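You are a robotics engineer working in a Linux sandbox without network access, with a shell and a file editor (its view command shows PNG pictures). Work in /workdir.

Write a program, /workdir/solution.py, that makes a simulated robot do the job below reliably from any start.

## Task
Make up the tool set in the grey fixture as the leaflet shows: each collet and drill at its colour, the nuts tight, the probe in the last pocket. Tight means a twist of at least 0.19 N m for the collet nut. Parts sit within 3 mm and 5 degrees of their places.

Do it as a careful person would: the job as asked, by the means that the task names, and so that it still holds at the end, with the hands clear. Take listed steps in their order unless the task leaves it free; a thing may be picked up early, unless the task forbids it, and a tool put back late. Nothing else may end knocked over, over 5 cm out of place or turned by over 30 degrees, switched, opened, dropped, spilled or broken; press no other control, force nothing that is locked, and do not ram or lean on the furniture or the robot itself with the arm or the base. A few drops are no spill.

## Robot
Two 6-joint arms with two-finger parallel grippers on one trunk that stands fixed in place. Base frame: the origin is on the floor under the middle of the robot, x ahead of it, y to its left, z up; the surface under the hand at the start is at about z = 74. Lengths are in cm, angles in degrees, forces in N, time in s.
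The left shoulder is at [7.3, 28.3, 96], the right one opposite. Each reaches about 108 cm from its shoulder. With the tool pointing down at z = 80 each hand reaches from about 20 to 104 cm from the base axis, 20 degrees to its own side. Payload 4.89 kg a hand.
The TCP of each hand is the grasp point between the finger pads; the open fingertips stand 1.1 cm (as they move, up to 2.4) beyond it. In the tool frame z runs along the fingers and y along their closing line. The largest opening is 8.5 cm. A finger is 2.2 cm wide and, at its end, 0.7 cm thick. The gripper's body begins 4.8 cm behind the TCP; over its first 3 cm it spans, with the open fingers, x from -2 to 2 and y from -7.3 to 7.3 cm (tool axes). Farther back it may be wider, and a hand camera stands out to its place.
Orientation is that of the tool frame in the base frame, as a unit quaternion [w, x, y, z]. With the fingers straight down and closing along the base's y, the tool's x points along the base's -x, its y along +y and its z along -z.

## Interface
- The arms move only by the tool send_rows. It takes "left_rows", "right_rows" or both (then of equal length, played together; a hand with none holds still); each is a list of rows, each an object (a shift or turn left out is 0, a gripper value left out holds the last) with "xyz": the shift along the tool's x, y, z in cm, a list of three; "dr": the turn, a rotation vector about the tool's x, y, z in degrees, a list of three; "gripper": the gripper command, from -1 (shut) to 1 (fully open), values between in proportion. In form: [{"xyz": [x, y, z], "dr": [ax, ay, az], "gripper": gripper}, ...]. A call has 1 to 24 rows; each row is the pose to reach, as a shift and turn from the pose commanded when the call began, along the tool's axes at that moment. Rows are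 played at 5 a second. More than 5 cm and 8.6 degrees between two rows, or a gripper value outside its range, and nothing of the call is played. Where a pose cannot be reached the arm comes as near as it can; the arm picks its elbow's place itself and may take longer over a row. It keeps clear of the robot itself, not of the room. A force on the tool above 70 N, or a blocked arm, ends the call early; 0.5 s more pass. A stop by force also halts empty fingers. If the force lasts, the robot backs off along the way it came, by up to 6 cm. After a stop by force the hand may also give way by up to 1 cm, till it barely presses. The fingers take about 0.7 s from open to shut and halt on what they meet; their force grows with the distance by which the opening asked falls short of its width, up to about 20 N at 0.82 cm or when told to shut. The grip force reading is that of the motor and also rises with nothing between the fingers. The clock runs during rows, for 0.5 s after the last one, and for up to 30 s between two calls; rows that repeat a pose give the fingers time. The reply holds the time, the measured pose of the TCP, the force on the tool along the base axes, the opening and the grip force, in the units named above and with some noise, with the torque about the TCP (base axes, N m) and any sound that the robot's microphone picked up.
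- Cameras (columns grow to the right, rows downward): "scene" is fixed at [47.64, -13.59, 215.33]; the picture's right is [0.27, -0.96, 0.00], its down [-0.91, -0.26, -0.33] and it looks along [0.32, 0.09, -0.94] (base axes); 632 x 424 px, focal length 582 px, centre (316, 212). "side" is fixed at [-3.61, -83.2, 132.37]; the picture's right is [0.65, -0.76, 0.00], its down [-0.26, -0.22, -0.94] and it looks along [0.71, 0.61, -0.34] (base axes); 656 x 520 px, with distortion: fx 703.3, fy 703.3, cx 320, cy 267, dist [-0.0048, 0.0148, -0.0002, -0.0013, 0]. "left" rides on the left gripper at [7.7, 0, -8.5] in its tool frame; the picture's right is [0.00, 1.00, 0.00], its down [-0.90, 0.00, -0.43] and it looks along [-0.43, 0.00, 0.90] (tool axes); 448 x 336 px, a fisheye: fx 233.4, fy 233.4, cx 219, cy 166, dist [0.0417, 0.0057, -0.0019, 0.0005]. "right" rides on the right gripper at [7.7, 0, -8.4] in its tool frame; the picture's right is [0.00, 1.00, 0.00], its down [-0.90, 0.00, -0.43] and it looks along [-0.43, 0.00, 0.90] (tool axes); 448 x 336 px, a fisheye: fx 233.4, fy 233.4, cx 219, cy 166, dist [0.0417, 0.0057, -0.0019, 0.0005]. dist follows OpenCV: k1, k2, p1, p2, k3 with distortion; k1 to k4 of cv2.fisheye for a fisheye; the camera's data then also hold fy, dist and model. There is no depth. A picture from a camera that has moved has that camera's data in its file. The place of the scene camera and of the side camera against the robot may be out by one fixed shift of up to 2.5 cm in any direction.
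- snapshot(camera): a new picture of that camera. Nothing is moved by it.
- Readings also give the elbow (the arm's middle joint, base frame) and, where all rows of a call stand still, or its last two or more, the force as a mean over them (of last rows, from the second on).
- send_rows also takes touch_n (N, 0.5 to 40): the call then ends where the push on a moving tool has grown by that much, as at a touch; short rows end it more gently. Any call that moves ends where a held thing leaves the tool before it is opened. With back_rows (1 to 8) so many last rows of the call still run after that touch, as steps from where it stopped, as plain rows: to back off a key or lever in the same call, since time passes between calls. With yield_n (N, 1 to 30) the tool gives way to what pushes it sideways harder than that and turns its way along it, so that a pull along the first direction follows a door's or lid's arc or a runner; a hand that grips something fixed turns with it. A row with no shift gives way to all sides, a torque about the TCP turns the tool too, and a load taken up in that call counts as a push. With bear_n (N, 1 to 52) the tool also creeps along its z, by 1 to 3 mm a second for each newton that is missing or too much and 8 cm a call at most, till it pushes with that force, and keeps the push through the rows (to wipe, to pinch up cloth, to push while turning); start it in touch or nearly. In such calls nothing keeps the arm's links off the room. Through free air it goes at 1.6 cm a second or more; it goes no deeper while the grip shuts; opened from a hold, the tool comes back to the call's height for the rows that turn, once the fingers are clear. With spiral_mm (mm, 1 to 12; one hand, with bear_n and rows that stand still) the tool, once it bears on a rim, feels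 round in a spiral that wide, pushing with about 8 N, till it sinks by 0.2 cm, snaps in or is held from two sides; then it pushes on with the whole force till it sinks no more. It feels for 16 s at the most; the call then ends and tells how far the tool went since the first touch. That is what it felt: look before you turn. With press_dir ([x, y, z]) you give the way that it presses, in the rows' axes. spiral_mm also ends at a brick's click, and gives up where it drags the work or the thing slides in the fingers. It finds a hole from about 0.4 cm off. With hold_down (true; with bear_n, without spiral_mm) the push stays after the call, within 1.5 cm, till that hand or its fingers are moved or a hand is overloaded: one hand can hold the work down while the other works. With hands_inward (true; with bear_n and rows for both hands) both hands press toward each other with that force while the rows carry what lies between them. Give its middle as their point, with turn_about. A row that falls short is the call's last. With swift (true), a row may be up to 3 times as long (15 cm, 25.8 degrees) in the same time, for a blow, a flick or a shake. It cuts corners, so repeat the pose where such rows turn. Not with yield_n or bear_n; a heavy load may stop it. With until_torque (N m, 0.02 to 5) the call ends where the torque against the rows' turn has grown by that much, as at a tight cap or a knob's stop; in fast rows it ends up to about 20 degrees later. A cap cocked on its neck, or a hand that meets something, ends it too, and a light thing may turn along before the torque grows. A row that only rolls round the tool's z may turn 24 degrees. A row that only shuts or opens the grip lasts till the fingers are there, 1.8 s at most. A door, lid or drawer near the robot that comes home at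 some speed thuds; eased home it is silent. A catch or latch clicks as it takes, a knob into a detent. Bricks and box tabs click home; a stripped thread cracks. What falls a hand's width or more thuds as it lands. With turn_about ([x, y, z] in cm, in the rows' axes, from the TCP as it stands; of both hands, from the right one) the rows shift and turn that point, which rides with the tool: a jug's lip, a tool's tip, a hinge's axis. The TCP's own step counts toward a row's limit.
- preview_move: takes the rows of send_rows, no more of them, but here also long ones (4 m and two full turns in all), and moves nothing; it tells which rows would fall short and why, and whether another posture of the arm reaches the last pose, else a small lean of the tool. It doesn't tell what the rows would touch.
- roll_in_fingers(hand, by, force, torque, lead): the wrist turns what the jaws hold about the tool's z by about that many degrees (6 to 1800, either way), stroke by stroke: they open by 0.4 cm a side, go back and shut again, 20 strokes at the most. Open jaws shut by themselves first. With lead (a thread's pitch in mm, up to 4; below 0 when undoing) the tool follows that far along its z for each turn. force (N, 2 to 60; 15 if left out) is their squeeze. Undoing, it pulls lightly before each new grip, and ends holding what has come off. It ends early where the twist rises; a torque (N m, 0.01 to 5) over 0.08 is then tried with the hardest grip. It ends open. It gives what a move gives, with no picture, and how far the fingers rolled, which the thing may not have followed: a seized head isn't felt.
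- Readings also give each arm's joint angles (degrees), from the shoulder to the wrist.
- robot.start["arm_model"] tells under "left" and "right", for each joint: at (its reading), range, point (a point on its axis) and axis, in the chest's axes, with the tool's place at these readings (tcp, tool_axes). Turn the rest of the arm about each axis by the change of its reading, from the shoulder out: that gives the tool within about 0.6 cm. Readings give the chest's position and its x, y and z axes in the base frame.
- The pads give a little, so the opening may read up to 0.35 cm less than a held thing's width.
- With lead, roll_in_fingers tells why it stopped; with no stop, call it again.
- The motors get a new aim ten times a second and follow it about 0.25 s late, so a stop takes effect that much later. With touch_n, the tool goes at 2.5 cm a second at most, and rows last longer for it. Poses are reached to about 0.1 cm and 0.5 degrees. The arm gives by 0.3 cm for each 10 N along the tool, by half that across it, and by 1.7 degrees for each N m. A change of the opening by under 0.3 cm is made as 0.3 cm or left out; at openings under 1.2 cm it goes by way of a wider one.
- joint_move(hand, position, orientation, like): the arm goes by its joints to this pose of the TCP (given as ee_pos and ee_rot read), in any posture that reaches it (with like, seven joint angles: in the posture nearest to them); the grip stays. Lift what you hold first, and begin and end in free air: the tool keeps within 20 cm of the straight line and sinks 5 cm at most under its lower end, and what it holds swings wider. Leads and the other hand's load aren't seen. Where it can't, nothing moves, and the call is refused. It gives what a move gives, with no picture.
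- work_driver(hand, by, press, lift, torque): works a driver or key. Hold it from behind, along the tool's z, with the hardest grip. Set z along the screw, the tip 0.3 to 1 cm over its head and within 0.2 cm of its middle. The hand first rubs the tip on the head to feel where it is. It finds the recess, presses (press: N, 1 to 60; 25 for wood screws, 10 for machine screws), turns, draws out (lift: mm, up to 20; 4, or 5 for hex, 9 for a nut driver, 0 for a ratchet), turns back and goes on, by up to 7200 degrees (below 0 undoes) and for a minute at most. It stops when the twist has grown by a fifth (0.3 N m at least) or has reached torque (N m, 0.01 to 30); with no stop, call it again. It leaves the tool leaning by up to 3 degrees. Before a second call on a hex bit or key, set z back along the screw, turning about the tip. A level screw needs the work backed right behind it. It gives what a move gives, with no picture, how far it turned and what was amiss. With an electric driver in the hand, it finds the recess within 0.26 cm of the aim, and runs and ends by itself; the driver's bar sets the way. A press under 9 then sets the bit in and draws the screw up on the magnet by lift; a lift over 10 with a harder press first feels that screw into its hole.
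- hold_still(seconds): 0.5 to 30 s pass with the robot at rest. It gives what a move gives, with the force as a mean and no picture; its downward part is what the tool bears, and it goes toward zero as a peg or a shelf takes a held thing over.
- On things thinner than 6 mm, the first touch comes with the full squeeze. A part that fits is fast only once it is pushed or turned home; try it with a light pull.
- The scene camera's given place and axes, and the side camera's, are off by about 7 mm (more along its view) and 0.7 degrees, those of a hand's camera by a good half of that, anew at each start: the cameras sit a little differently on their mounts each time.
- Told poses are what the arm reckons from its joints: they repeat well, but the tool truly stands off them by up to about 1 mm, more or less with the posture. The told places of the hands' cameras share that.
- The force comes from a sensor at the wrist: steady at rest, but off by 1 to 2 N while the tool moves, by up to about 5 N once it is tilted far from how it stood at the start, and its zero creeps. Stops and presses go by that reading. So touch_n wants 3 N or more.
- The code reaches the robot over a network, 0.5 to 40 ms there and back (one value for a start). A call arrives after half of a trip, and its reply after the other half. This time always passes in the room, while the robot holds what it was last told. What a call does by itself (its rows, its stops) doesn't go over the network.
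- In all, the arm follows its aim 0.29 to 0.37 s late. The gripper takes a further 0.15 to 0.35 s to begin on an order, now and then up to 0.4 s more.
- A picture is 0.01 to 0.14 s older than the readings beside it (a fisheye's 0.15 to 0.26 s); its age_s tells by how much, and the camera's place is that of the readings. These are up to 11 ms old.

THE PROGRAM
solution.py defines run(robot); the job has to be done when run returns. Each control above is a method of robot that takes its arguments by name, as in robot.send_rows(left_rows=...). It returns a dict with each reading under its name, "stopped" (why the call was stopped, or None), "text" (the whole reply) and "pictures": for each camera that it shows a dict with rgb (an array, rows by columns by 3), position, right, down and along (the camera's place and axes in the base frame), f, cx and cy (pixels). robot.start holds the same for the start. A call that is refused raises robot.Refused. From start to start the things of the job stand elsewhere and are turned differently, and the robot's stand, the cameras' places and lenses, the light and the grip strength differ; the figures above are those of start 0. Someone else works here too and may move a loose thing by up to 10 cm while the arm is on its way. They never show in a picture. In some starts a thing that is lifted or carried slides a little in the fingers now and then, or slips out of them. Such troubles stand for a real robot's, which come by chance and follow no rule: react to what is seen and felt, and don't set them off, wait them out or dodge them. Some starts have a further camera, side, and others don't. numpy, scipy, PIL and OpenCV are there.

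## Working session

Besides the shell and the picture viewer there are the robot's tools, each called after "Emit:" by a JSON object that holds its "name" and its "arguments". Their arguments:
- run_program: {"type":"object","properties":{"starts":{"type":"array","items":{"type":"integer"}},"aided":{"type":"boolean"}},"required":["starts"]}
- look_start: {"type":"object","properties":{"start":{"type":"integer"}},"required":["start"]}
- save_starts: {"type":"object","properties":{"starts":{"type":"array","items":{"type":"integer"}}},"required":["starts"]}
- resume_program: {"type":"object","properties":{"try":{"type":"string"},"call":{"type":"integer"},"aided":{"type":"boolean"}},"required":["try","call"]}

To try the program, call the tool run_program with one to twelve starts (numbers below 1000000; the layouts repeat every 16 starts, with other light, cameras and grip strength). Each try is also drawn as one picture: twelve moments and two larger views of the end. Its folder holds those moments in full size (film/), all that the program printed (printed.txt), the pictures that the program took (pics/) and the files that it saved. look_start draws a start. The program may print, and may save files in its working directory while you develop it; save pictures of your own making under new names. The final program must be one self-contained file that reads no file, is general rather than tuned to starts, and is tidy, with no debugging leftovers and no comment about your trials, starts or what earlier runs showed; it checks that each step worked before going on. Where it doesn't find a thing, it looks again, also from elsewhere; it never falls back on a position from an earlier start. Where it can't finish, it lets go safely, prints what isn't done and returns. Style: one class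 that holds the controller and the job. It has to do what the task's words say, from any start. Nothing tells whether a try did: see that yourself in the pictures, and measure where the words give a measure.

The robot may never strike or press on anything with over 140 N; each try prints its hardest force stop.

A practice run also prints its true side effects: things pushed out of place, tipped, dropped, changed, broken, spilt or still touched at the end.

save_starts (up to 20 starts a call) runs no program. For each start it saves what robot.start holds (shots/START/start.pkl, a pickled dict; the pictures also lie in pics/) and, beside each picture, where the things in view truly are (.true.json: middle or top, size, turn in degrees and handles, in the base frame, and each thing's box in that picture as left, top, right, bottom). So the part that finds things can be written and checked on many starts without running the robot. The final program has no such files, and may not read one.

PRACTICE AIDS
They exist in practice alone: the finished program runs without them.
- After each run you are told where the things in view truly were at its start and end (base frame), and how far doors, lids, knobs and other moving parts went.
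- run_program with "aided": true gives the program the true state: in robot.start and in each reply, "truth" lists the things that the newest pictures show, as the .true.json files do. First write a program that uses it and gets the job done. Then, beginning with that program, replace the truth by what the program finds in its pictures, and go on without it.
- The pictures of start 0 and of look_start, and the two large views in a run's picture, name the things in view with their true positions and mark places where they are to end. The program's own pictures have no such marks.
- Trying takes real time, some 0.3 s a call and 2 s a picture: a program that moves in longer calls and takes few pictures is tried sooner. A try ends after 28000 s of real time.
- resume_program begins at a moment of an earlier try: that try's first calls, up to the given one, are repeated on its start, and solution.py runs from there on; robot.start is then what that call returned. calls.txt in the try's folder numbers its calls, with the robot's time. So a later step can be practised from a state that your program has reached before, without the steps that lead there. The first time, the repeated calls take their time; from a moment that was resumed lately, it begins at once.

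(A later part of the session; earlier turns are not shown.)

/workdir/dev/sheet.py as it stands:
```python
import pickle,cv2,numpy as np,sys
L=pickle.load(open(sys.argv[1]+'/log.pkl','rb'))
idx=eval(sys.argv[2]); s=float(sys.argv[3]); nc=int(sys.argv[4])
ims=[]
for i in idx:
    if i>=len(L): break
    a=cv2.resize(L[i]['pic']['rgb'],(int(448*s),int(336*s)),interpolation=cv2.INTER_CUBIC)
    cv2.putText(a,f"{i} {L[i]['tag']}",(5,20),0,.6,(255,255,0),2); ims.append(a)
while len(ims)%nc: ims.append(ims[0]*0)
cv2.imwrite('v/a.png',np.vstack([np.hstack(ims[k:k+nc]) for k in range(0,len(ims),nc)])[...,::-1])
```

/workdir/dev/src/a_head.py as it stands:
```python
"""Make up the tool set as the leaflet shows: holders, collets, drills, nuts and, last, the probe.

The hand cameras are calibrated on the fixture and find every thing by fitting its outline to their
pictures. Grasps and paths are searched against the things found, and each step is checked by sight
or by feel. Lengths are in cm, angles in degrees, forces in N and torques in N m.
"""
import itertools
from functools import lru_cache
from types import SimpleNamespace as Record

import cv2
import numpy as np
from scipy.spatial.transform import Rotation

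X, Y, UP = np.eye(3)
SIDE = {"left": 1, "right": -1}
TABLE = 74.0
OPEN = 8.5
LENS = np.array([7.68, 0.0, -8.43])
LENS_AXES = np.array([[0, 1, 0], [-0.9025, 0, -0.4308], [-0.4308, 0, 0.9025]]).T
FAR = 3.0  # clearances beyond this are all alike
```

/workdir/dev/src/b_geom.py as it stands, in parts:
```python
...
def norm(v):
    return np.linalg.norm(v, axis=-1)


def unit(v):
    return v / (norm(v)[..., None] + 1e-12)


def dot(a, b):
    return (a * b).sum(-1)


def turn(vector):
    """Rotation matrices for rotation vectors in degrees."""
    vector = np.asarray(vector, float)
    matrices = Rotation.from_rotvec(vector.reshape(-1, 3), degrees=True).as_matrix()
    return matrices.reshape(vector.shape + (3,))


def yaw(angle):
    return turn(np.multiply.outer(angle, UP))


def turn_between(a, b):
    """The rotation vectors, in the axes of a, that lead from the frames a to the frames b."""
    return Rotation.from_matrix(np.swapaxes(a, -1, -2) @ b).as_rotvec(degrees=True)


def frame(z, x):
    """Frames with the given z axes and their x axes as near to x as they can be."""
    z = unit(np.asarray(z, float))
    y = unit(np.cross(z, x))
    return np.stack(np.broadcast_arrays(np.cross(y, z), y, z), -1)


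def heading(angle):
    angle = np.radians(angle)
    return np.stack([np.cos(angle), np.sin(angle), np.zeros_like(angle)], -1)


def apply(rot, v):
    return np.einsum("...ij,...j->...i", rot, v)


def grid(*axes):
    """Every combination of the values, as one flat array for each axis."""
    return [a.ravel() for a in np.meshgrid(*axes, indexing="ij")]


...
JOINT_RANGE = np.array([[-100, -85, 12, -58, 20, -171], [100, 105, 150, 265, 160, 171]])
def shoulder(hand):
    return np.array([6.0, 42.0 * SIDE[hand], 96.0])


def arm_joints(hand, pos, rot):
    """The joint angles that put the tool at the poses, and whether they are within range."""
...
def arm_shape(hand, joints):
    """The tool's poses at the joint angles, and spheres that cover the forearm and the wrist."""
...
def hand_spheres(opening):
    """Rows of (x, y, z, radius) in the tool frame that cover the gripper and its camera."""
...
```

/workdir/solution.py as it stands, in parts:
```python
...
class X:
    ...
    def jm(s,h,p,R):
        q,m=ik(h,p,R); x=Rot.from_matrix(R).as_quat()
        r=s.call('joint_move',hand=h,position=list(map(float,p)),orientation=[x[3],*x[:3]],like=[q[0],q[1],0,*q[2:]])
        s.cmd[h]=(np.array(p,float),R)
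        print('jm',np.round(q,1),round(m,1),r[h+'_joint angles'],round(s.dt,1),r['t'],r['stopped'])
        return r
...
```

```bash
cd /workdir/dev/src; cat > c_kinds.py <<'E'

# ----------------------------------------------------------------------------------- shapes

PLAIN, STEEL, DARK, LIGHT, WOOD, GOLD, RED, BLUE, GREEN, YELLOW = range(-1, 9)
COLOURS = {"red": RED, "blue": BLUE, "green": GREEN, "yellow": YELLOW}
CELL, RIM = 0.05, 7.0  # the raster that holds the distance to a turned part, and its margin


def creases(rows):
    """Edge points, each with its tangent and the normal, inward way and material of its two faces."""
    fields = ("point", "tangent", "normal", "inward", "material")
    return Record(**{name: np.array(column) for name, column in zip(fields, zip(*rows))})


def turned(name, profile, **facts):
    """A solid of revolution about z from rows of (height, radius, material from there on)."""
    corners = np.array([row[:2] for row in profile], float)
    materials = np.array([row[2] for row in profile[:-1]])
    ways = unit(np.diff(corners, axis=0))
    rows, walls, skin = [], [], []
    for i, (height, radius) in enumerate(corners[1:-1]):
        for out in heading(np.linspace(0, 360, int(8 + 14 * radius), endpoint=False)):
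            before, after = (a * UP + r * out for a, r in ways[i:i + 2])
            rows.append((height * UP + radius * out, np.cross(UP, out),
                         [a * out - r * UP for a, r in ways[i:i + 2]], [-before, after], materials[i:i + 2]))
    for start, end, way, material in zip(corners, corners[1:], ways, materials):
        if end[0] - start[0] > 0.25:
            shares = np.linspace(0, 1, int((end[0] - start[0]) / 0.3) + 3)[1:-1, None]
            walls += [(*point, *way, material) for point in start + shares * (end - start)]
        for height, radius in np.linspace(start, end, int(norm(end - start)) + 2)[:-1]:
            skin += [(*(height * UP + radius * out), 0) for out in heading(np.arange(0, 360, 45.0))]
    length, radius = corners.max(0)
    solid = np.zeros((int((radius + RIM) / CELL), int((length + 2 * RIM) / CELL)), np.uint8)
    cv2.fillPoly(solid, [np.round((corners + [RIM, 0]) / CELL).astype(np.int32)], 1)
    outside, inside = (cv2.distanceTransform(mask, cv2.DIST_L2, cv2.DIST_MASK_PRECISE) for mask in (1 - solid, solid))
    return Record(name=name, boxes=None, length=length, radius=radius, middle=length / 2 * UP, creases=creases(rows),
                  walls=np.array(walls), spheres=np.unique(np.round(skin, 2), axis=0),
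                  distance=(outside - inside) * CELL, **facts)


def cuboid(name, size, top, sides, extras=(), marks=()):
    """A block that stands on its origin; extras are further (middle, half size) boxes."""
    half, rows = np.array(size) / 2, list(marks)
    for (i, j), a, b in itertools.product(((2, 0), (2, 1), (0, 1)), (1, -1), (1, -1)):
        one, other, along = a * np.eye(3)[i], b * np.eye(3)[j], np.eye(3)[3 - i - j]
        for share in np.linspace(-0.85, 0.85, int(2 * half @ along / 0.6) + 2):
            rows.append(((one + other + share * along + UP) * half, along, [one, other], [-other, -one],
                         [top if one[2] > 0 else sides, sides]))
    return Record(name=name, boxes=np.array([(half * UP, half), *extras], float), size=np.array(size), top=top,
                  radius=norm(half[:2]), middle=size[2] * UP, creases=creases(rows))


POCKETS = np.outer([16, 8, 0, -8, -16], Y) + 7.5 * UP
FIXTURE = cuboid(
    "fixture", (8, 40, 7.5), LIGHT, PLAIN,
    extras=[((0, 0, 0.6), (4, 22.6, 0.6)), *((pocket + 0.4 * UP, (0.8, 2.9, 0.4)) for pocket in POCKETS)],
    marks=[(pocket + 1.67 * out, np.cross(UP, out), [UP, -out], [out, -UP], [LIGHT, PLAIN])
           for pocket in POCKETS for out in heading(np.r_[-48:49:8.0, 132:229:8.0])])


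def distance_to(thing, points):
    """The signed distance from the points to the thing."""
    local, kind = (points - thing.pos) @ thing.rot, thing.kind
    if kind.boxes is None:
        rows, columns = kind.distance.shape
        row = np.minimum(norm(local[..., :2]) / CELL + 0.5, rows - 1).astype(int)
        return kind.distance[row, np.clip((local[..., 2] + RIM) / CELL + 0.5, 0, columns - 1).astype(int)]
    nearest = np.inf
    for middle, half in kind.boxes:
        beyond = np.abs(local - middle) - half
        nearest = np.minimum(nearest, norm(np.maximum(beyond, 0)) + np.minimum(beyond.max(-1), 0))
    return nearest


def middle_of(thing):
    return thing.pos + thing.rot @ thing.kind.middle


def contour(thing, eye):
    """The points of the thing's outline as seen from the eye: place, tangent, inward way and material."""
    edges, local = thing.kind.creases, (eye - thing.pos) @ thing.rot
    shown = np.where(dot(edges.normal, (local - edges.point)[:, None]) > 0, edges.material, PLAIN - 1)
    keep = np.flatnonzero((shown.max(1) > PLAIN) & (shown[:, 0] != shown[:, 1]))
    face = shown[keep].argmax(1)
    parts = [(edges.point[keep], edges.tangent[keep], edges.inward[keep, face], shown[keep, face])]
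    if thing.kind.boxes is None:
        height, radius, rise, spread, material = thing.kind.walls.T
        grazing = (radius + spread / rise * (local[2] - height)) / (norm(local[:2]) + 1e-6)
        keep = (np.abs(grazing) < 1) & (material > PLAIN)
        for side in (1, -1):
            out = heading(np.degrees(np.arctan2(local[1], local[0]) + side * np.arccos(grazing[keep])))
            parts.append((radius[keep, None] * out + height[keep, None] * UP,
                          spread[keep, None] * out + rise[keep, None] * UP, -out, material[keep].astype(int)))
    point, tangent, inward, material = (np.concatenate(column) for column in zip(*parts))
    point, keep = point @ thing.rot.T + thing.pos, slice(None)
    if thing.kind.boxes is None:
        sight = point + np.geomspace(0.3, 9, 14)[:, None, None] * unit(eye - point)
        keep = distance_to(thing, sight).min(0) > -0.11
    return point[keep], tangent[keep] @ thing.rot.T, inward[keep] @ thing.rot.T, material[keep]

E
cat > d_pics.py <<'E'

# --------------------------------------------------------------------------------- pictures

TABLE_COLOUR = np.array([0.66, 0.52, 0.38], np.float32)
SPREAD_OF_MOUNT = np.array([0.4, 0.4, 0.8, 0.5, 0.5, 0.5])


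def lens_curve(view, angle):
    """How far from the picture's centre, in focal lengths, a ray at that angle lands."""
    if view.dist is None:
        return np.tan(np.minimum(angle, 1.5))
    return angle * np.polyval([*view.dist[::-1], 1], angle * angle)


def project(view, points):
    local = (points - view.pos) @ view.rot
    aside = norm(local[..., :2]) + 1e-9
    scale = view.focal * lens_curve(view, np.minimum(np.arctan2(aside, local[..., 2]), 1.5)) / aside
    return view.centre + local[..., :2] * scale[..., None]


def sample(image, pixels):
    """The image's values at the pixels; zero outside it."""
    flat = pixels.reshape(-1, 2).astype(np.float32)
    sheet = np.resize(flat, (len(flat) // 256 + 1, 256, 2))
    values = cv2.remap(image, sheet, None, cv2.INTER_LINEAR).reshape(-1, *image.shape[2:])
    return values[:len(flat)].reshape(pixels.shape[:-1] + image.shape[2:])


def material_maps(colour):
    """For each material, how much each pixel looks like it: about 1 where it does, 0 on the table."""
    red, green, blue = np.moveaxis(colour, -1, 0)
    most = colour.max(-1)
    scale = most + 0.1
    return [(blue - red) / scale / 0.36 + 1.0,
            (0.62 - most) / 0.45,
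            (colour.min(-1) - 0.38) / 0.25,
            (green - 0.52) / 0.2,
            (np.minimum(red, green) - blue) / scale / 0.3 - 0.6,
            (red - green) / scale / 0.45 - 0.4,
            (blue - red) / scale / 0.5,
            (green - np.maximum(red, blue)) / scale / 0.3,
            (np.minimum(red, green) - blue) / scale / 0.45 - 0.4]


def make_view(picture, hand, opening):
    """A picture with its camera, its colours balanced on the table's, and the fingers blanked out."""
    axes = np.stack([picture["right"], picture["down"], picture["along"]], 1)
    told = (np.array(picture["position"], float), Rotation.from_matrix(axes).as_matrix())
    view = Record(hand=hand, told=told, pos=told[0], rot=told[1], focal=picture["f"],
                  centre=np.array([picture["cx"], picture["cy"]], float),
                  dist=np.array(picture["dist"]) if picture.get("model") == "fisheye" else None)
    colour = cv2.GaussianBlur(np.asarray(picture["rgb"], np.float32) / 255, (0, 0), 0.6)
    view.free = np.zeros(colour.shape[:2], np.uint8)
    view.free[3:-3, 3:-3] = 1
    if hand:
        lens = Record(**{**vars(view), "pos": LENS, "rot": LENS_AXES})
        spheres = hand_spheres(round(opening, 1))
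        spheres = spheres[spheres[:, 2] > -9]
        sizes = view.focal * (spheres[:, 3] + 0.4) / norm(spheres[:, :3] - LENS)
        for pixel, size in zip(project(lens, spheres[:, :3]), sizes):
            cv2.circle(view.free, tuple(int(c) for c in pixel), int(size) + 2, 0, -1)
    view.depth = view.free * np.float32(1e3)
    red, green, blue = np.moveaxis(colour, -1, 0) + 0.01
    tan = (view.free > 0) & (red > 1.08 * green) & (green > 1.12 * blue) & (red < 2.8 * blue) & (red > 0.2)
    table = TABLE_COLOUR
    if tan.sum() > 500:
        table = np.median(colour[tan & (green >= np.percentile(green[tan], 30))], axis=0)
    view.colour = colour * (TABLE_COLOUR / table)
    view.maps = [np.clip(layer, -0.3, 1.3).astype(np.float32) for layer in material_maps(view.colour)]
    return view


def remount(view, mount):
    """Put the view's camera where the correction of its mount says."""
    view.pos, view.rot = view.told[0] + view.told[1] @ mount[:3], view.told[1] @ turn(mount[3:])


def shade(view, blocks):
    """Note for each pixel how far it sees before one of the blocks is in the way."""
    rows, columns = view.free.shape
    pixels = np.dstack(np.meshgrid(np.arange(0.5, columns, 2), np.arange(0.5, rows, 2))) - view.centre
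    angles = np.linspace(0, 1.5, 200)
    angle = np.interp(norm(pixels) / view.focal, lens_curve(view, angles), angles)[..., None]
    rays = np.dstack([np.sin(angle) * unit(pixels), np.cos(angle)]) @ view.rot.T
    depth = np.full(rays.shape[:2], 1e3, np.float32)
    for block in blocks:
        middle, half = block.kind.boxes[0]
        eye, ways = (view.pos - block.pos) @ block.rot - middle, rays @ block.rot + 1e-9
        slabs = np.abs((half - 0.1) / ways)
        enter, leave = (-eye / ways - slabs).max(-1), (-eye / ways + slabs).min(-1)
        depth = np.where((enter < leave) & (enter > 0), np.minimum(depth, enter + 0.4), depth)
    view.depth = cv2.resize(depth.astype(np.float32), (columns, rows), interpolation=cv2.INTER_NEAREST) * view.free


def in_sight(view, points, pixels):
    rows, columns = view.depth.shape
    column, row = np.moveaxis(np.clip(pixels + 0.5, 0, [columns - 1, rows - 1]).astype(int), -1, 0)
    return view.depth[row, column] > norm(points - view.pos)


def edge_profiles(thing, view, offsets):
    """Samples across the thing's outline in a view, at offsets in pixels that count inward."""
    point, tangent, inward, material = contour(thing, view.pos)
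    pixel = project(view, point)
    slope = np.stack([project(view, point + 0.01 * axis) - pixel for axis in np.eye(3)], -1) / 0.01
    along = apply(slope, tangent)
    across = unit(along[:, ::-1] * [1, -1])
    across *= np.where(dot(across, apply(slope, inward)) < 0, -1, 1)[:, None]
    keep = in_sight(view, point, pixel) & (norm(along) > 0.25 * norm(slope).mean(-1))
    point, material, pull = point[keep], material[keep], np.einsum("nij,ni->nj", slope[keep], across[keep])
    pixels = pixel[keep, None] + offsets[:, None] * across[keep, None]
    values = np.zeros(pixels.shape[:2])
    for index in np.unique(material):
        values[material == index] = sample(view.maps[index], pixels[material == index])
    return point, pull, material, values


def find_edges(thing, view, reach):
    """Where the picture shows the thing's outline: points, pixels per cm, offsets in pixels and weights."""
    reach = max(1.5, reach * view.focal / norm(middle_of(thing) - view.pos))
    offsets = np.arange(-int(2 * reach) - 3, int(2 * reach) + 4) / 2
    point, pull, _, values = edge_profiles(thing, view, offsets)
    steps, offsets = values[:, 4:] - values[:, :-4], offsets[2:-2]
    best = (steps * (1 - 0.4 * (offsets / offsets[-1]) ** 2)).argmax(1)
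    height = steps[np.arange(len(best)), best]
    peak = np.maximum(steps - height[:, None] / 2, 0) * (np.abs(offsets - offsets[best, None]) < 2.1)
    weight = np.clip(height / 0.3 - 0.2, 0, 1) * (best > 0) * (best < len(offsets) - 1)
    return point, pull, dot(peak, offsets) / (peak.sum(1) + 1e-9), weight, reach


def fit(thing, views, modes, reaches, mount=None):
    """Move the thing till its outline lies on the pictures' edges.

    Each row of modes is a shift and a turn about its middle that it may well have made. A mount that
    is given is fitted along with it. The edges are sought within each of the reaches in turn.
    """
    modes, count = np.asarray(modes, float), len(modes)
    first_middle, first_rot = middle_of(thing), thing.rot
    state = np.zeros(count) if mount is None else np.r_[np.zeros(count), mount / SPREAD_OF_MOUNT]
    for reach in reaches:
        rows = []
        for view in views:
            point, pull, offset, weight, pixels = find_edges(thing, view, reach)
            effect = np.c_[pull, np.radians(np.cross(point - middle_of(thing), pull))] @ modes.T
            if mount is not None:
                own = np.c_[pull @ view.rot, np.radians(np.cross(point - view.pos, pull)) @ view.rot]
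                effect = np.c_[effect, -own * SPREAD_OF_MOUNT]
            rows.append(np.c_[effect, offset, weight, np.full(len(offset), pixels / 3)])
        rows = np.concatenate(rows)
        effect, (offset, weight, scale) = rows[:, :-3], rows[:, -3:].T
        step = np.zeros(len(state))
        for slack in (3, 2, 1, 1):
            trust = weight / (1 + ((offset - effect @ step) / (slack * scale)) ** 2) / (2 * scale) ** 2
            step = np.linalg.solve((effect.T * trust) @ effect + np.eye(len(state)), (effect.T * trust) @ offset - state)
        state = state + step
        motion = state[:count] @ modes
        thing.rot = turn(motion[3:]) @ first_rot
        thing.pos = first_middle + motion[:3] - thing.rot @ thing.kind.middle
        if mount is not None:
            mount[:] = state[count:] * SPREAD_OF_MOUNT
            for view in views:
                remount(view, mount)

E
cat > e_motion.py <<'E'

class ToolSetJob:
    """The controller and the job."""

    def __init__(self, robot):
        self.robot = robot
        self.reading = robot.start
        self.aim = {hand: self.pose(hand) for hand in SIDE}
        self.opening = dict.fromkeys(SIDE, OPEN)
        self.mount = {hand: np.zeros(6) for hand in SIDE}
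        self.load = None
        self.things = []
        self.views = []
        self.fixture = None
        self.random = np.random.default_rng(0)

    # ------------------------------------------------------------------------------- moving

    def pose(self, hand):
        w, x, y, z = self.reading[f"{hand}_ee_rot"]
        return np.array(self.reading[f"{hand}_ee_pos"], float), Rotation.from_quat([x, y, z, w]).as_matrix()

    def play(self, hand, positions, rotations, opening=None, **options):
        """Send the poses as rows. Returns why the arm stopped early, or None."""
        extra = {} if opening is None else {"gripper": float(np.clip(2 * opening / OPEN - 1, -1, 1))}
        for first in range(0, len(positions), 24):
            pos, rot = positions[first:first + 24], rotations[first:first + 24]
            shifts, turns = (pos - self.aim[hand][0]) @ self.aim[hand][1], turn_between(self.aim[hand][1], rot)
            rows = [{"xyz": xyz.tolist(), "dr": dr.tolist(), **extra} for xyz, dr in zip(shifts, turns)]
            self.reading = self.robot.send_rows(**{f"{hand}_rows": rows}, **options)
            if self.reading["stopped"]:
                self.aim[hand] = self.pose(hand)
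                return self.reading["stopped"]
            self.aim[hand] = pos[-1], rot[-1]
        return None

    def clearance(self, hand, pos, rot, opening, load=None, ignore=()):
        """For each tool pose, the room that the arm, the hand and what it holds have around them."""
        spheres = hand_spheres(round(float(opening), 1))
        if load is not None:
            spheres = np.r_[spheres, np.c_[load.kind.spheres[:, :3] @ load.rot.T + load.pos, load.kind.spheres[:, 3]]]
        links = arm_shape(hand, arm_joints(hand, pos, rot)[0])[2]
        points = np.concatenate([spheres[:, :3] @ np.swapaxes(rot, -1, -2) + pos[:, None], links], 1)
        return self.room(points, np.r_[spheres[:, 3], np.full(links.shape[1], 6.0)], ignore)

    def room(self, points, radii, ignore=()):
        """The least distance from each row of spheres to the table and the things on it."""
        radii = np.broadcast_to(radii, points.shape[:2])
        gaps = np.minimum(points[..., 2] - radii - TABLE, FAR)
        for thing in self.things:
            if any(thing is other for other in ignore):
                continue
            low, high = bounds(thing)
            near = np.nonzero(points[..., 2] - radii < high[2] + FAR)
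            some, sizes = points[near], radii[near]
            inside = (np.maximum(low - some, some - high).max(-1) < sizes + FAR)
            near = tuple(index[inside] for index in near)
            gaps[near] = np.minimum(gaps[near], distance_to(thing, some[inside]) - sizes[inside])
        return gaps.min(-1)

    def route(self, hand, pos, rot):
        """Rows that take the hand to the pose without coming near anything, or None."""
        ends = []
        for place, axes in (self.aim[hand], (pos, rot)):
            home = unit((shoulder(hand) - place) * [1, 1, 0])
            raised = [place] + [place + rise * (UP + back * home) for rise in (5, 11, 19) for back in (0, 0.7)]
            joints, fine = arm_joints(hand, np.array(raised), axes)
            ends.append(joints[fine | (np.arange(len(fine)) == 0)])
        start, goal = ends[0][0], ends[1][0]
        routes = [[start, one, other, goal] for one in ends[0] for other in ends[1]]
        routes.sort(key=lambda stations: norm(np.diff(stations, axis=0) * [2, 2, 1.5, 0.6, 0.6, 0.3]).sum())
        for _ in range(120):
            one, other = (self.random.choice(end) for end in ends)
            detour = (one + other) / 2 + self.random.normal([0, -15, 10, 0, 0, 0], [10, 12, 15, 30, 20, 50])
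            routes.append([start, one, np.clip(detour, *JOINT_RANGE), other, goal])
        for stations in routes:
            legs = [np.linspace(a, b, int(np.abs((b - a) * [3, 3, 2, 1, 1, 0.6]).max() / 3) + 2)
                    for a, b in zip(stations, stations[1:]) if np.abs(b - a).max() > 1e-6] or [np.array([start, goal])]
            places, axes, _ = arm_shape(hand, np.concatenate(legs))
            steps = norm(np.diff(places, axis=0)) + 0.15 * norm(turn_between(axes[:-1], axes[1:]))
            gone = np.r_[0, np.cumsum(steps)]
            room = self.clearance(hand, places, axes, self.opening[hand], self.load)
            wanted = np.minimum(np.minimum(room[0] + 0.15 * gone, room[-1] + 0.15 * (gone[-1] - gone)), 2.6) - 0.2
            floor = np.minimum(places[0, 2] + norm((places - places[0])[:, :2]),
                               places[-1, 2] + norm((places - places[-1])[:, :2]))
            if (room >= wanted).all() and (places[:, 2] > np.minimum(floor - 4, TABLE + 15)).all():
                return arm_shape(hand, np.concatenate([self.paced(hand, leg) for leg in legs]))[:2]
        return None

    @staticmethod
    def paced(hand, joints):
        """As few of the joint angles along a leg as the limits of a row allow."""
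        places, axes, _ = arm_shape(hand, joints)
        cost = np.maximum.reduce([norm(np.diff(places, axis=0)) / 4.4, norm(turn_between(axes[:-1], axes[1:])) / 8,
                                  np.abs(np.diff(joints, axis=0)).max(1) / 10])
        cost = np.r_[0, np.cumsum(cost + 1e-9)]
        marks = np.linspace(0, cost[-1], int(cost[-1]) + 2)[1:]
        return np.stack([np.interp(marks, cost, column) for column in joints.T], 1)

    def travel(self, hand, pos, rot):
        """Go to the pose through free air and come to rest there."""
        for other in SIDE:
            if other != hand:
                self.park(other)
        return self.go(hand, pos, rot)

    def go(self, hand, pos, rot):
        rows = self.route(hand, pos, rot)
        if rows is None:
            return False
        stopped = self.play(hand, *(np.concatenate([column, column[[-1] * 3]]) for column in rows))
        self.aim[hand] = self.pose(hand)
        return not stopped and norm(self.aim[hand][0] - pos) < 1.0

    def park(self, hand):
        place = np.array([52.0, 68.0 * SIDE[hand], 110.0])
        if norm(self.aim[hand][0] - place) > 3:
            self.go(hand, place, frame(-UP, heading(180.0 + 30 * SIDE[hand])))

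    # ------------------------------------------------------------------------------ looking

    def snap(self, hand):
        picture = self.robot.snapshot(camera=hand)["pictures"][hand]
        view = make_view(picture, hand, self.reading[f"{hand}_grip_width"])
        remount(view, self.mount[hand])
        self.views.append(view)
        return view

    def look(self, hand, target, eye, top=None):
        """Take a picture of the target from as near to the eye as the hand gets; top is the way its top should face."""
        back, rise, roll = grid([0, 2, 4, 7, 10, 14, 19, 25], [0, 2.5, 5, 9, 14], np.arange(0, 360, 15.0))
        eyes = eye + back[:, None] * unit((shoulder(hand) - eye) * [1, 1, 0]) + rise[:, None] * UP
        axes = frame(target - eyes, X + 0.01 * Y) @ yaw(roll) @ turn([-10, 0, 0])
        rot = axes @ LENS_AXES.T
        pos = eyes - rot @ LENS
        joints, fine = arm_joints(hand, pos, rot)
        cost = back + 1.2 * rise + 0.02 * np.abs(joints - arm_joints(hand, *self.aim[hand])[0]).max(1)
        if top is not None:
            cost += 6 * (1 - dot(unit(rot[:, :, 0] * [1, 1, 0]), top))
        choices = np.flatnonzero(fine)
        choices = choices[self.clearance(hand, pos[choices], rot[choices], self.opening[hand]) > 2.0]
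        for choice in choices[np.argsort(cost[choices])][:3]:
            if self.travel(hand, pos[choice], rot[choice]):
                return self.snap(hand)
        return None

E
cat >> c_kinds.py <<'E'

def bounds(thing):
    """The lowest and the highest corner of an upright box around the thing."""
    if thing.kind.boxes is None:
        ends = np.array([thing.pos, thing.pos + thing.kind.length * thing.rot[:, 2]])
        return ends.min(0) - thing.kind.radius, ends.max(0) + thing.kind.radius
    middles = thing.kind.boxes[:, 0] @ thing.rot.T + thing.pos
    halves = thing.kind.boxes[:, 1] @ np.abs(thing.rot.T)
    return (middles - halves).min(0), (middles + halves).max(0)

E
cat > f_survey0.py <<'E'
    def rough_fixture(self, view, around, span):
        scale = 3
        xs, ys = (np.arange(-s, s, 1 / scale) for s in span)
        points = np.dstack([*np.meshgrid(xs + around[0], ys + around[1], indexing="ij"), np.full((len(xs), len(ys)), TABLE + 7.5)])
        pixels = project(view, points)
        image = sample(view.maps[LIGHT], pixels)
        best = (-1, None)
        for angle in range(-8, 9, 4):
            local = np.dstack(np.meshgrid(np.arange(-6, 6.01, 1 / scale), np.arange(-22, 22.01, 1 / scale), indexing="ij")) @ yaw(float(angle))[:2, :2]
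            shape = (np.abs(local) < [4, 20]).all(-1) & (norm(local[:, :, None] - POCKETS[:, :2]).min(-1) > 1.7)
            match = cv2.matchTemplate(image, shape.astype(np.float32), cv2.TM_CCOEFF_NORMED)
            i, j = np.unravel_index(match.argmax(), match.shape)
            if match[i, j] > best[0]:
                best = (match[i, j], Record(kind=FIXTURE, pos=points[i + 6 * scale, j + 22 * scale] - 7.5 * UP, rot=yaw(float(angle))))
        return best

    def survey0(self):
        views = [make_view(p, c if c in SIDE else None, OPEN) for c, p in self.robot.start["pictures"].items() if c != "side"]
        found = [self.rough_fixture(v, (90, 0), (35, 70)) for v in views]
        print([(round(float(s), 2), t.pos.round(1).tolist()) for s, t in found])
        F = max(found, key=lambda f: f[0])[1].pos
        self.F = F
        slab = Record(kind=cuboid("unseen", (80, 200, 19.5), PLAIN, PLAIN), pos=F + 5 * X, rot=np.eye(3))
        rear = Record(kind=cuboid("unseen", (40, 200, 26), PLAIN, PLAIN), pos=F + 30 * X, rot=np.eye(3))
        self.things = [slab, rear]
        for hand, side in SIDE.items():
            for eye, target, top in SURVEY:
                m = [1, side, 1]
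                v = self.look(hand, F + np.multiply(target, m), F + np.multiply(eye, m), heading(float(top)) * m)
                print(hand, eye, None if v is None else (v.pos - F).round(1), self.reading["t"], self.reading["stopped"])
        self.park("right")
        self.robot.snapshot(camera="scene")

SURVEY = [((-24, 8, 30), (-6, 6, 2), 180), ((-20, 26, 33), (-14, 26, 0), 180), ((-20, 46, 34), (-12, 46, 0), 180),
          ((-6, 28, 32), (0, 14, 4), 120), ((2, 42, 34), (6, 42, 0), 60), ((1, 24, 34), (4, 22, 0), 30),
          ((3, 8, 34), (4, 6, 4), 30), ((-14, 6, 33), (-14, 6, 0), 30)]

def run(robot):
    import sys, pickle
    sys.stdout = open("out.txt", "w")
    log = []
    class W:
        def __getattr__(s, n): return getattr(robot, n)
        def snapshot(s, camera):
            r = robot.snapshot(camera=camera)
            log.append(dict(cam=camera, pic=dict(r["pictures"][camera]), read={k: v for k, v in job.reading.items() if k not in ("pictures", "truth")}, truth=r.get("truth")))
            return r
    job = ToolSetJob(W())
    job.survey0()
    pickle.dump(dict(log=log, F=job.F), open("log.pkl", "wb"))
E
cat a_head.py b_geom.py c_kinds.py d_pics.py e_motion.py f_survey0.py > /workdir/solution.py; cd /workdir; python3 - <<'E'
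import pickle,solution as S,numpy as np,time
for s in range(16):
    st=pickle.load(open(f'shots/{s}/start.pkl','rb'))
    class R: start=st
    j=S.ToolSetJob(R)
    views=[S.make_view(p,c if c in S.SIDE else None,8.5) for c,p in st['pictures'].items()]
    print(s,list(st['pictures']),[(round(float(a),2),t.pos[:2].round().tolist()) for a,t in (j.rough_fixture(v,(90,0),(35,70)) for v in views)])
E
```

```text
0 ['scene', 'right', 'left', 'side'] [(0.86, [91.0, 0.0]), (0.57, [90.0, -3.0]), (0.64, [91.0, -11.0]), (0.63, [92.0, -2.0])]
1 ['scene', 'right', 'left', 'side'] [(0.86, [95.0, 2.0]), (0.62, [67.0, -39.0]), (0.51, [66.0, 43.0]), (0.64, [97.0, 3.0])]
2 ['scene', 'right', 'left', 'side'] [(0.84, [90.0, -8.0]), (0.48, [63.0, -38.0]), (0.43, [89.0, -7.0]), (0.47, [98.0, -6.0])]
3 ['scene', 'right', 'left', 'side'] [(0.83, [93.0, -28.0]), (0.61, [94.0, -36.0]), (0.47, [66.0, 17.0]), (0.77, [95.0, -27.0])]
4 ['scene', 'right', 'left', 'side'] [(0.87, [93.0, 3.0]), (0.56, [68.0, -39.0]), (0.57, [67.0, 42.0]), (0.79, [95.0, 3.0])]
5 ['scene', 'right', 'left', 'side'] [(0.86, [90.0, -0.0]), (0.59, [62.0, -40.0]), (0.49, [61.0, 1.0]), (0.48, [98.0, 4.0])]
6 ['scene', 'right', 'left', 'side'] [(0.84, [89.0, -3.0]), (0.47, [89.0, -3.0]), (0.47, [90.0, -4.0]), (0.63, [90.0, -3.0])]
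7 ['scene', 'right', 'left', 'side'] [(0.83, [91.0, -6.0]), (0.58, [63.0, -48.0]), (0.5, [62.0, 34.0]), (0.79, [90.0, -6.0])]
8 ['scene', 'right', 'left', 'side'] [(0.79, [90.0, -3.0]), (0.45, [63.0, -8.0]), (0.47, [89.0, -2.0]), (0.55, [93.0, -1.0])]
9 ['scene', 'right', 'left', 'side'] [(0.83, [90.0, -8.0]), (0.6, [90.0, -8.0]), (0.46, [62.0, 32.0]), (0.79, [92.0, -9.0])]
10 ['scene', 'right', 'left', 'side'] [(0.82, [90.0, -2.0]), (0.58, [62.0, -45.0]), (0.42, [63.0, 43.0]), (0.64, [91.0, -1.0])]
11 ['scene', 'right', 'left', 'side'] [(0.91, [89.0, -4.0]), (0.55, [64.0, -44.0]), (0.41, [61.0, 38.0]), (0.62, [90.0, -4.0])]
12 ['scene', 'right', 'left', 'side'] [(0.83, [91.0, -3.0]), (0.51, [90.0, -11.0]), (0.59, [90.0, -10.0]), (0.81, [91.0, -3.0])]
13 ['scene', 'right', 'left', 'side'] [(0.87, [90.0, 9.0]), (0.6, [62.0, -36.0]), (0.59, [90.0, 7.0]), (0.77, [91.0, 7.0])]
14 ['scene', 'right', 'left', 'side'] [(0.85, [90.0, -13.0]), (0.54, [91.0, -13.0]), (0.53, [90.0, -13.0]), (0.77, [91.0, -11.0])]
15 ['scene', 'right', 'left', 'side'] [(0.85, [96.0, 6.0]), (0.47, [95.0, -2.0]), (0.49, [94.0, 7.0]), (0.81, [96.0, 7.0])]
```

Emit:
{"name": "run_program", "arguments": {"starts": [16,19], "aided": true}}

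```text
start 16: the program ran to its end; ended at 61 s after 38 calls; force stops 0; side effects: none; picture: runs/011_start16/film.png
truly, at the start (base frame, cm): collet holder middle [106.5, 30.6, 76.2], turned 78.0 degrees; red-topped collet middle [77.4, 5.5, 76.2], turned -90.0 degrees; red-banded drill middle [77.5, -13.3, 79.0], turned -92.0 degrees; collet holder middle [94.4, 23.9, 76.3], turned -75.0 degrees; blue-topped collet middle [81.7, 19.1, 75.7], turned -152.0 degrees; blue-banded drill middle [77.0, -23.3, 79.2], turned -92.0 degrees; collet holder middle [87.5, 41.2, 76.2], turned -91.0 degrees; green-topped collet middle [72.5, -1.9, 75.1], turned -97.0 degrees; green-banded drill middle [77.7, -8.3, 79.5], turned -92.0 degrees; collet holder middle [88.2, -27.1, 76.2], turned -1.0 degrees; yellow-topped collet middle [83.4, 4.8, 75.7], turned 6.0 degrees; yellow-banded drill middle [77.3, -18.3, 79.7], turned -92.0 degrees; setting probe middle [103.5, -37.5, 76.1], turned 57.0 degrees; collet nut middle [68.1, 13.6, 75.1], turned 124.0 degrees; collet nut middle [68.0, 3.1, 75.1], turned -85.0 degrees; collet nut middle [70.0, -9.2, 75.1], turned -86.0 degrees
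truly, at the end (base frame, cm): collet holder middle [106.5, 30.6, 76.2], turned 78.0 degrees; red-topped collet middle [77.4, 5.5, 76.2], turned -90.0 degrees; red-banded drill middle [77.5, -13.3, 79.0], turned -92.0 degrees; collet holder middle [94.4, 23.9, 76.3], turned -75.0 degrees; blue-topped collet middle [81.7, 19.1, 75.7], turned -152.0 degrees; blue-banded drill middle [77.0, -23.3, 79.2], turned -92.0 degrees; collet holder middle [87.5, 41.2, 76.2], turned -91.0 degrees; green-topped collet middle [72.5, -1.9, 75.1], turned -97.0 degrees; green-banded drill middle [77.7, -8.3, 79.5], turned -92.0 degrees; collet holder middle [88.2, -27.1, 76.2], turned -1.0 degrees; yellow-topped collet middle [83.4, 4.8, 75.7], turned 6.0 degrees; yellow-banded drill middle [77.3, -18.3, 79.7], turned -92.0 degrees; setting probe middle [103.5, -37.5, 76.1], turned 57.0 degrees; collet nut middle [68.1, 13.6, 75.1], turned 124.0 degrees; collet nut middle [68.0, 3.1, 75.1], turned -85.0 degrees; collet nut middle [70.0, -9.2, 75.1], turned -86.0 degrees

start 19: the program ran to its end; ended at 63 s after 38 calls; force stops 0; side effects: none; picture: runs/011_start19/film.png
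truly, at the start (base frame, cm): collet holder middle [74.4, -1.8, 76.2], turned 179.0 degrees; red-topped collet middle [87.2, -15.2, 75.7], turned -35.0 degrees; red-banded drill middle [82.5, -38.0, 79.0], turned -90.0 degrees; collet holder middle [83.4, 19.0, 76.2], turned -28.0 degrees; blue-topped collet middle [87.9, -4.4, 75.7], turned 30.0 degrees; blue-banded drill middle [82.5, -48.0, 79.2], turned -90.0 degrees; collet holder middle [103.2, -19.1, 76.2], turned 54.0 degrees; green-topped collet middle [78.4, -18.2, 75.7], turned -1.0 degrees; green-banded drill middle [82.5, -33.0, 79.5], turned -90.0 degrees; collet holder middle [76.7, -49.2, 76.2], turned 24.0 degrees; yellow-topped collet middle [77.9, -7.6, 75.7], turned -60.0 degrees; yellow-banded drill middle [82.5, -43.0, 79.7], turned -90.0 degrees; setting probe middle [83.4, -54.0, 76.6], turned -96.0 degrees; collet nut middle [71.6, -9.2, 75.1], turned 55.0 degrees; collet nut middle [66.9, -31.3, 75.1], turned -48.0 degrees; collet nut middle [76.0, -34.0, 75.1], turned -100.0 degrees
truly, at the end (base frame, cm): collet holder middle [74.4, -1.8, 76.2], turned 179.0 degrees; red-topped collet middle [87.2, -15.2, 75.7], turned -35.0 degrees; red-banded drill middle [82.5, -38.0, 79.0], turned -90.0 degrees; collet holder middle [83.4, 19.0, 76.2], turned -28.0 degrees; blue-topped collet middle [87.9, -4.4, 75.7], turned 30.0 degrees; blue-banded drill middle [82.5, -48.0, 79.2], turned -90.0 degrees; collet holder middle [103.2, -19.1, 76.2], turned 54.0 degrees; green-topped collet middle [78.4, -18.2, 75.7], turned -1.0 degrees; green-banded drill middle [82.5, -33.0, 79.5], turned -90.0 degrees; collet holder middle [76.7, -49.2, 76.2], turned 24.0 degrees; yellow-topped collet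 middle [77.9, -7.6, 75.7], turned -60.0 degrees; yellow-banded drill middle [82.5, -43.0, 79.7], turned -90.0 degrees; setting probe middle [83.4, -54.0, 76.6], turned -96.0 degrees; collet nut middle [71.6, -9.2, 75.1], turned 55.0 degrees; collet nut middle [66.9, -31.3, 75.1], turned -48.0 degrees; collet nut middle [76.0, -34.0, 75.1], turned -100.0 degrees
```

```bash
cd /workdir; cat runs/011_start19/out.txt | cut -c1-100; sed -i "s/L=pickle.load(open(sys.argv\[1\]+'\/log.pkl','rb'))/L=pickle.load(open(sys.argv[1]+'\/log.pkl','rb')); L=L['log'] if isinstance(L,dict) else L/; s/{L\[i\]\['tag'\]}/{L[i].get('tag','')}/" dev/sheet.py; python3 dev/sheet.py runs/011_start16 "range(16)" .8 4
```

```text
[(0.85, [95.0, -27.7, 74.0]), (0.53, [95.7, -43.7, 74.0]), (0.51, [66.3, 14.3, 74.0])]
left (-24, 8, 30) [-24.1   8.1  30. ] 5.7 None
left (-20, 26, 33) [-20.1  26.   33. ] 8.5 None
left (-20, 46, 34) [-19.9  46.   34.1] 10.9 None
left (-6, 28, 32) [-6.1 28.2 32. ] 15.7 None
left (2, 42, 34) [ 1.9 42.  34. ] 18.5 None
left (1, 24, 34) [-0.8 24.9 36.6] 21.1 None
left (3, 8, 34) [-5.3 13.6 36.4] 23.3 None
left (-14, 6, 33) [-14.1   6.   35.5] 25.5 None
right (-24, 8, 30) [-23.9  -7.9  29.9] 36.8 None
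right (-20, 26, 33) [-20.  -26.1  32.8] 39.2 None
right (-20, 46, 34) [-19.9 -46.   34.1] 41.6 None
right (-6, 28, 32) [ -6.  -28.   32.1] 44.6 None
right (2, 42, 34) [  2.1 -42.   33.9] 48.0 None
right (1, 24, 34) [  1.  -24.   33.9] 51.0 None
right (3, 8, 34) [ 3.1 -8.  34. ] 53.6 None
right (-14, 6, 33) [-14.   -6.   35.5] 56.0 None
```

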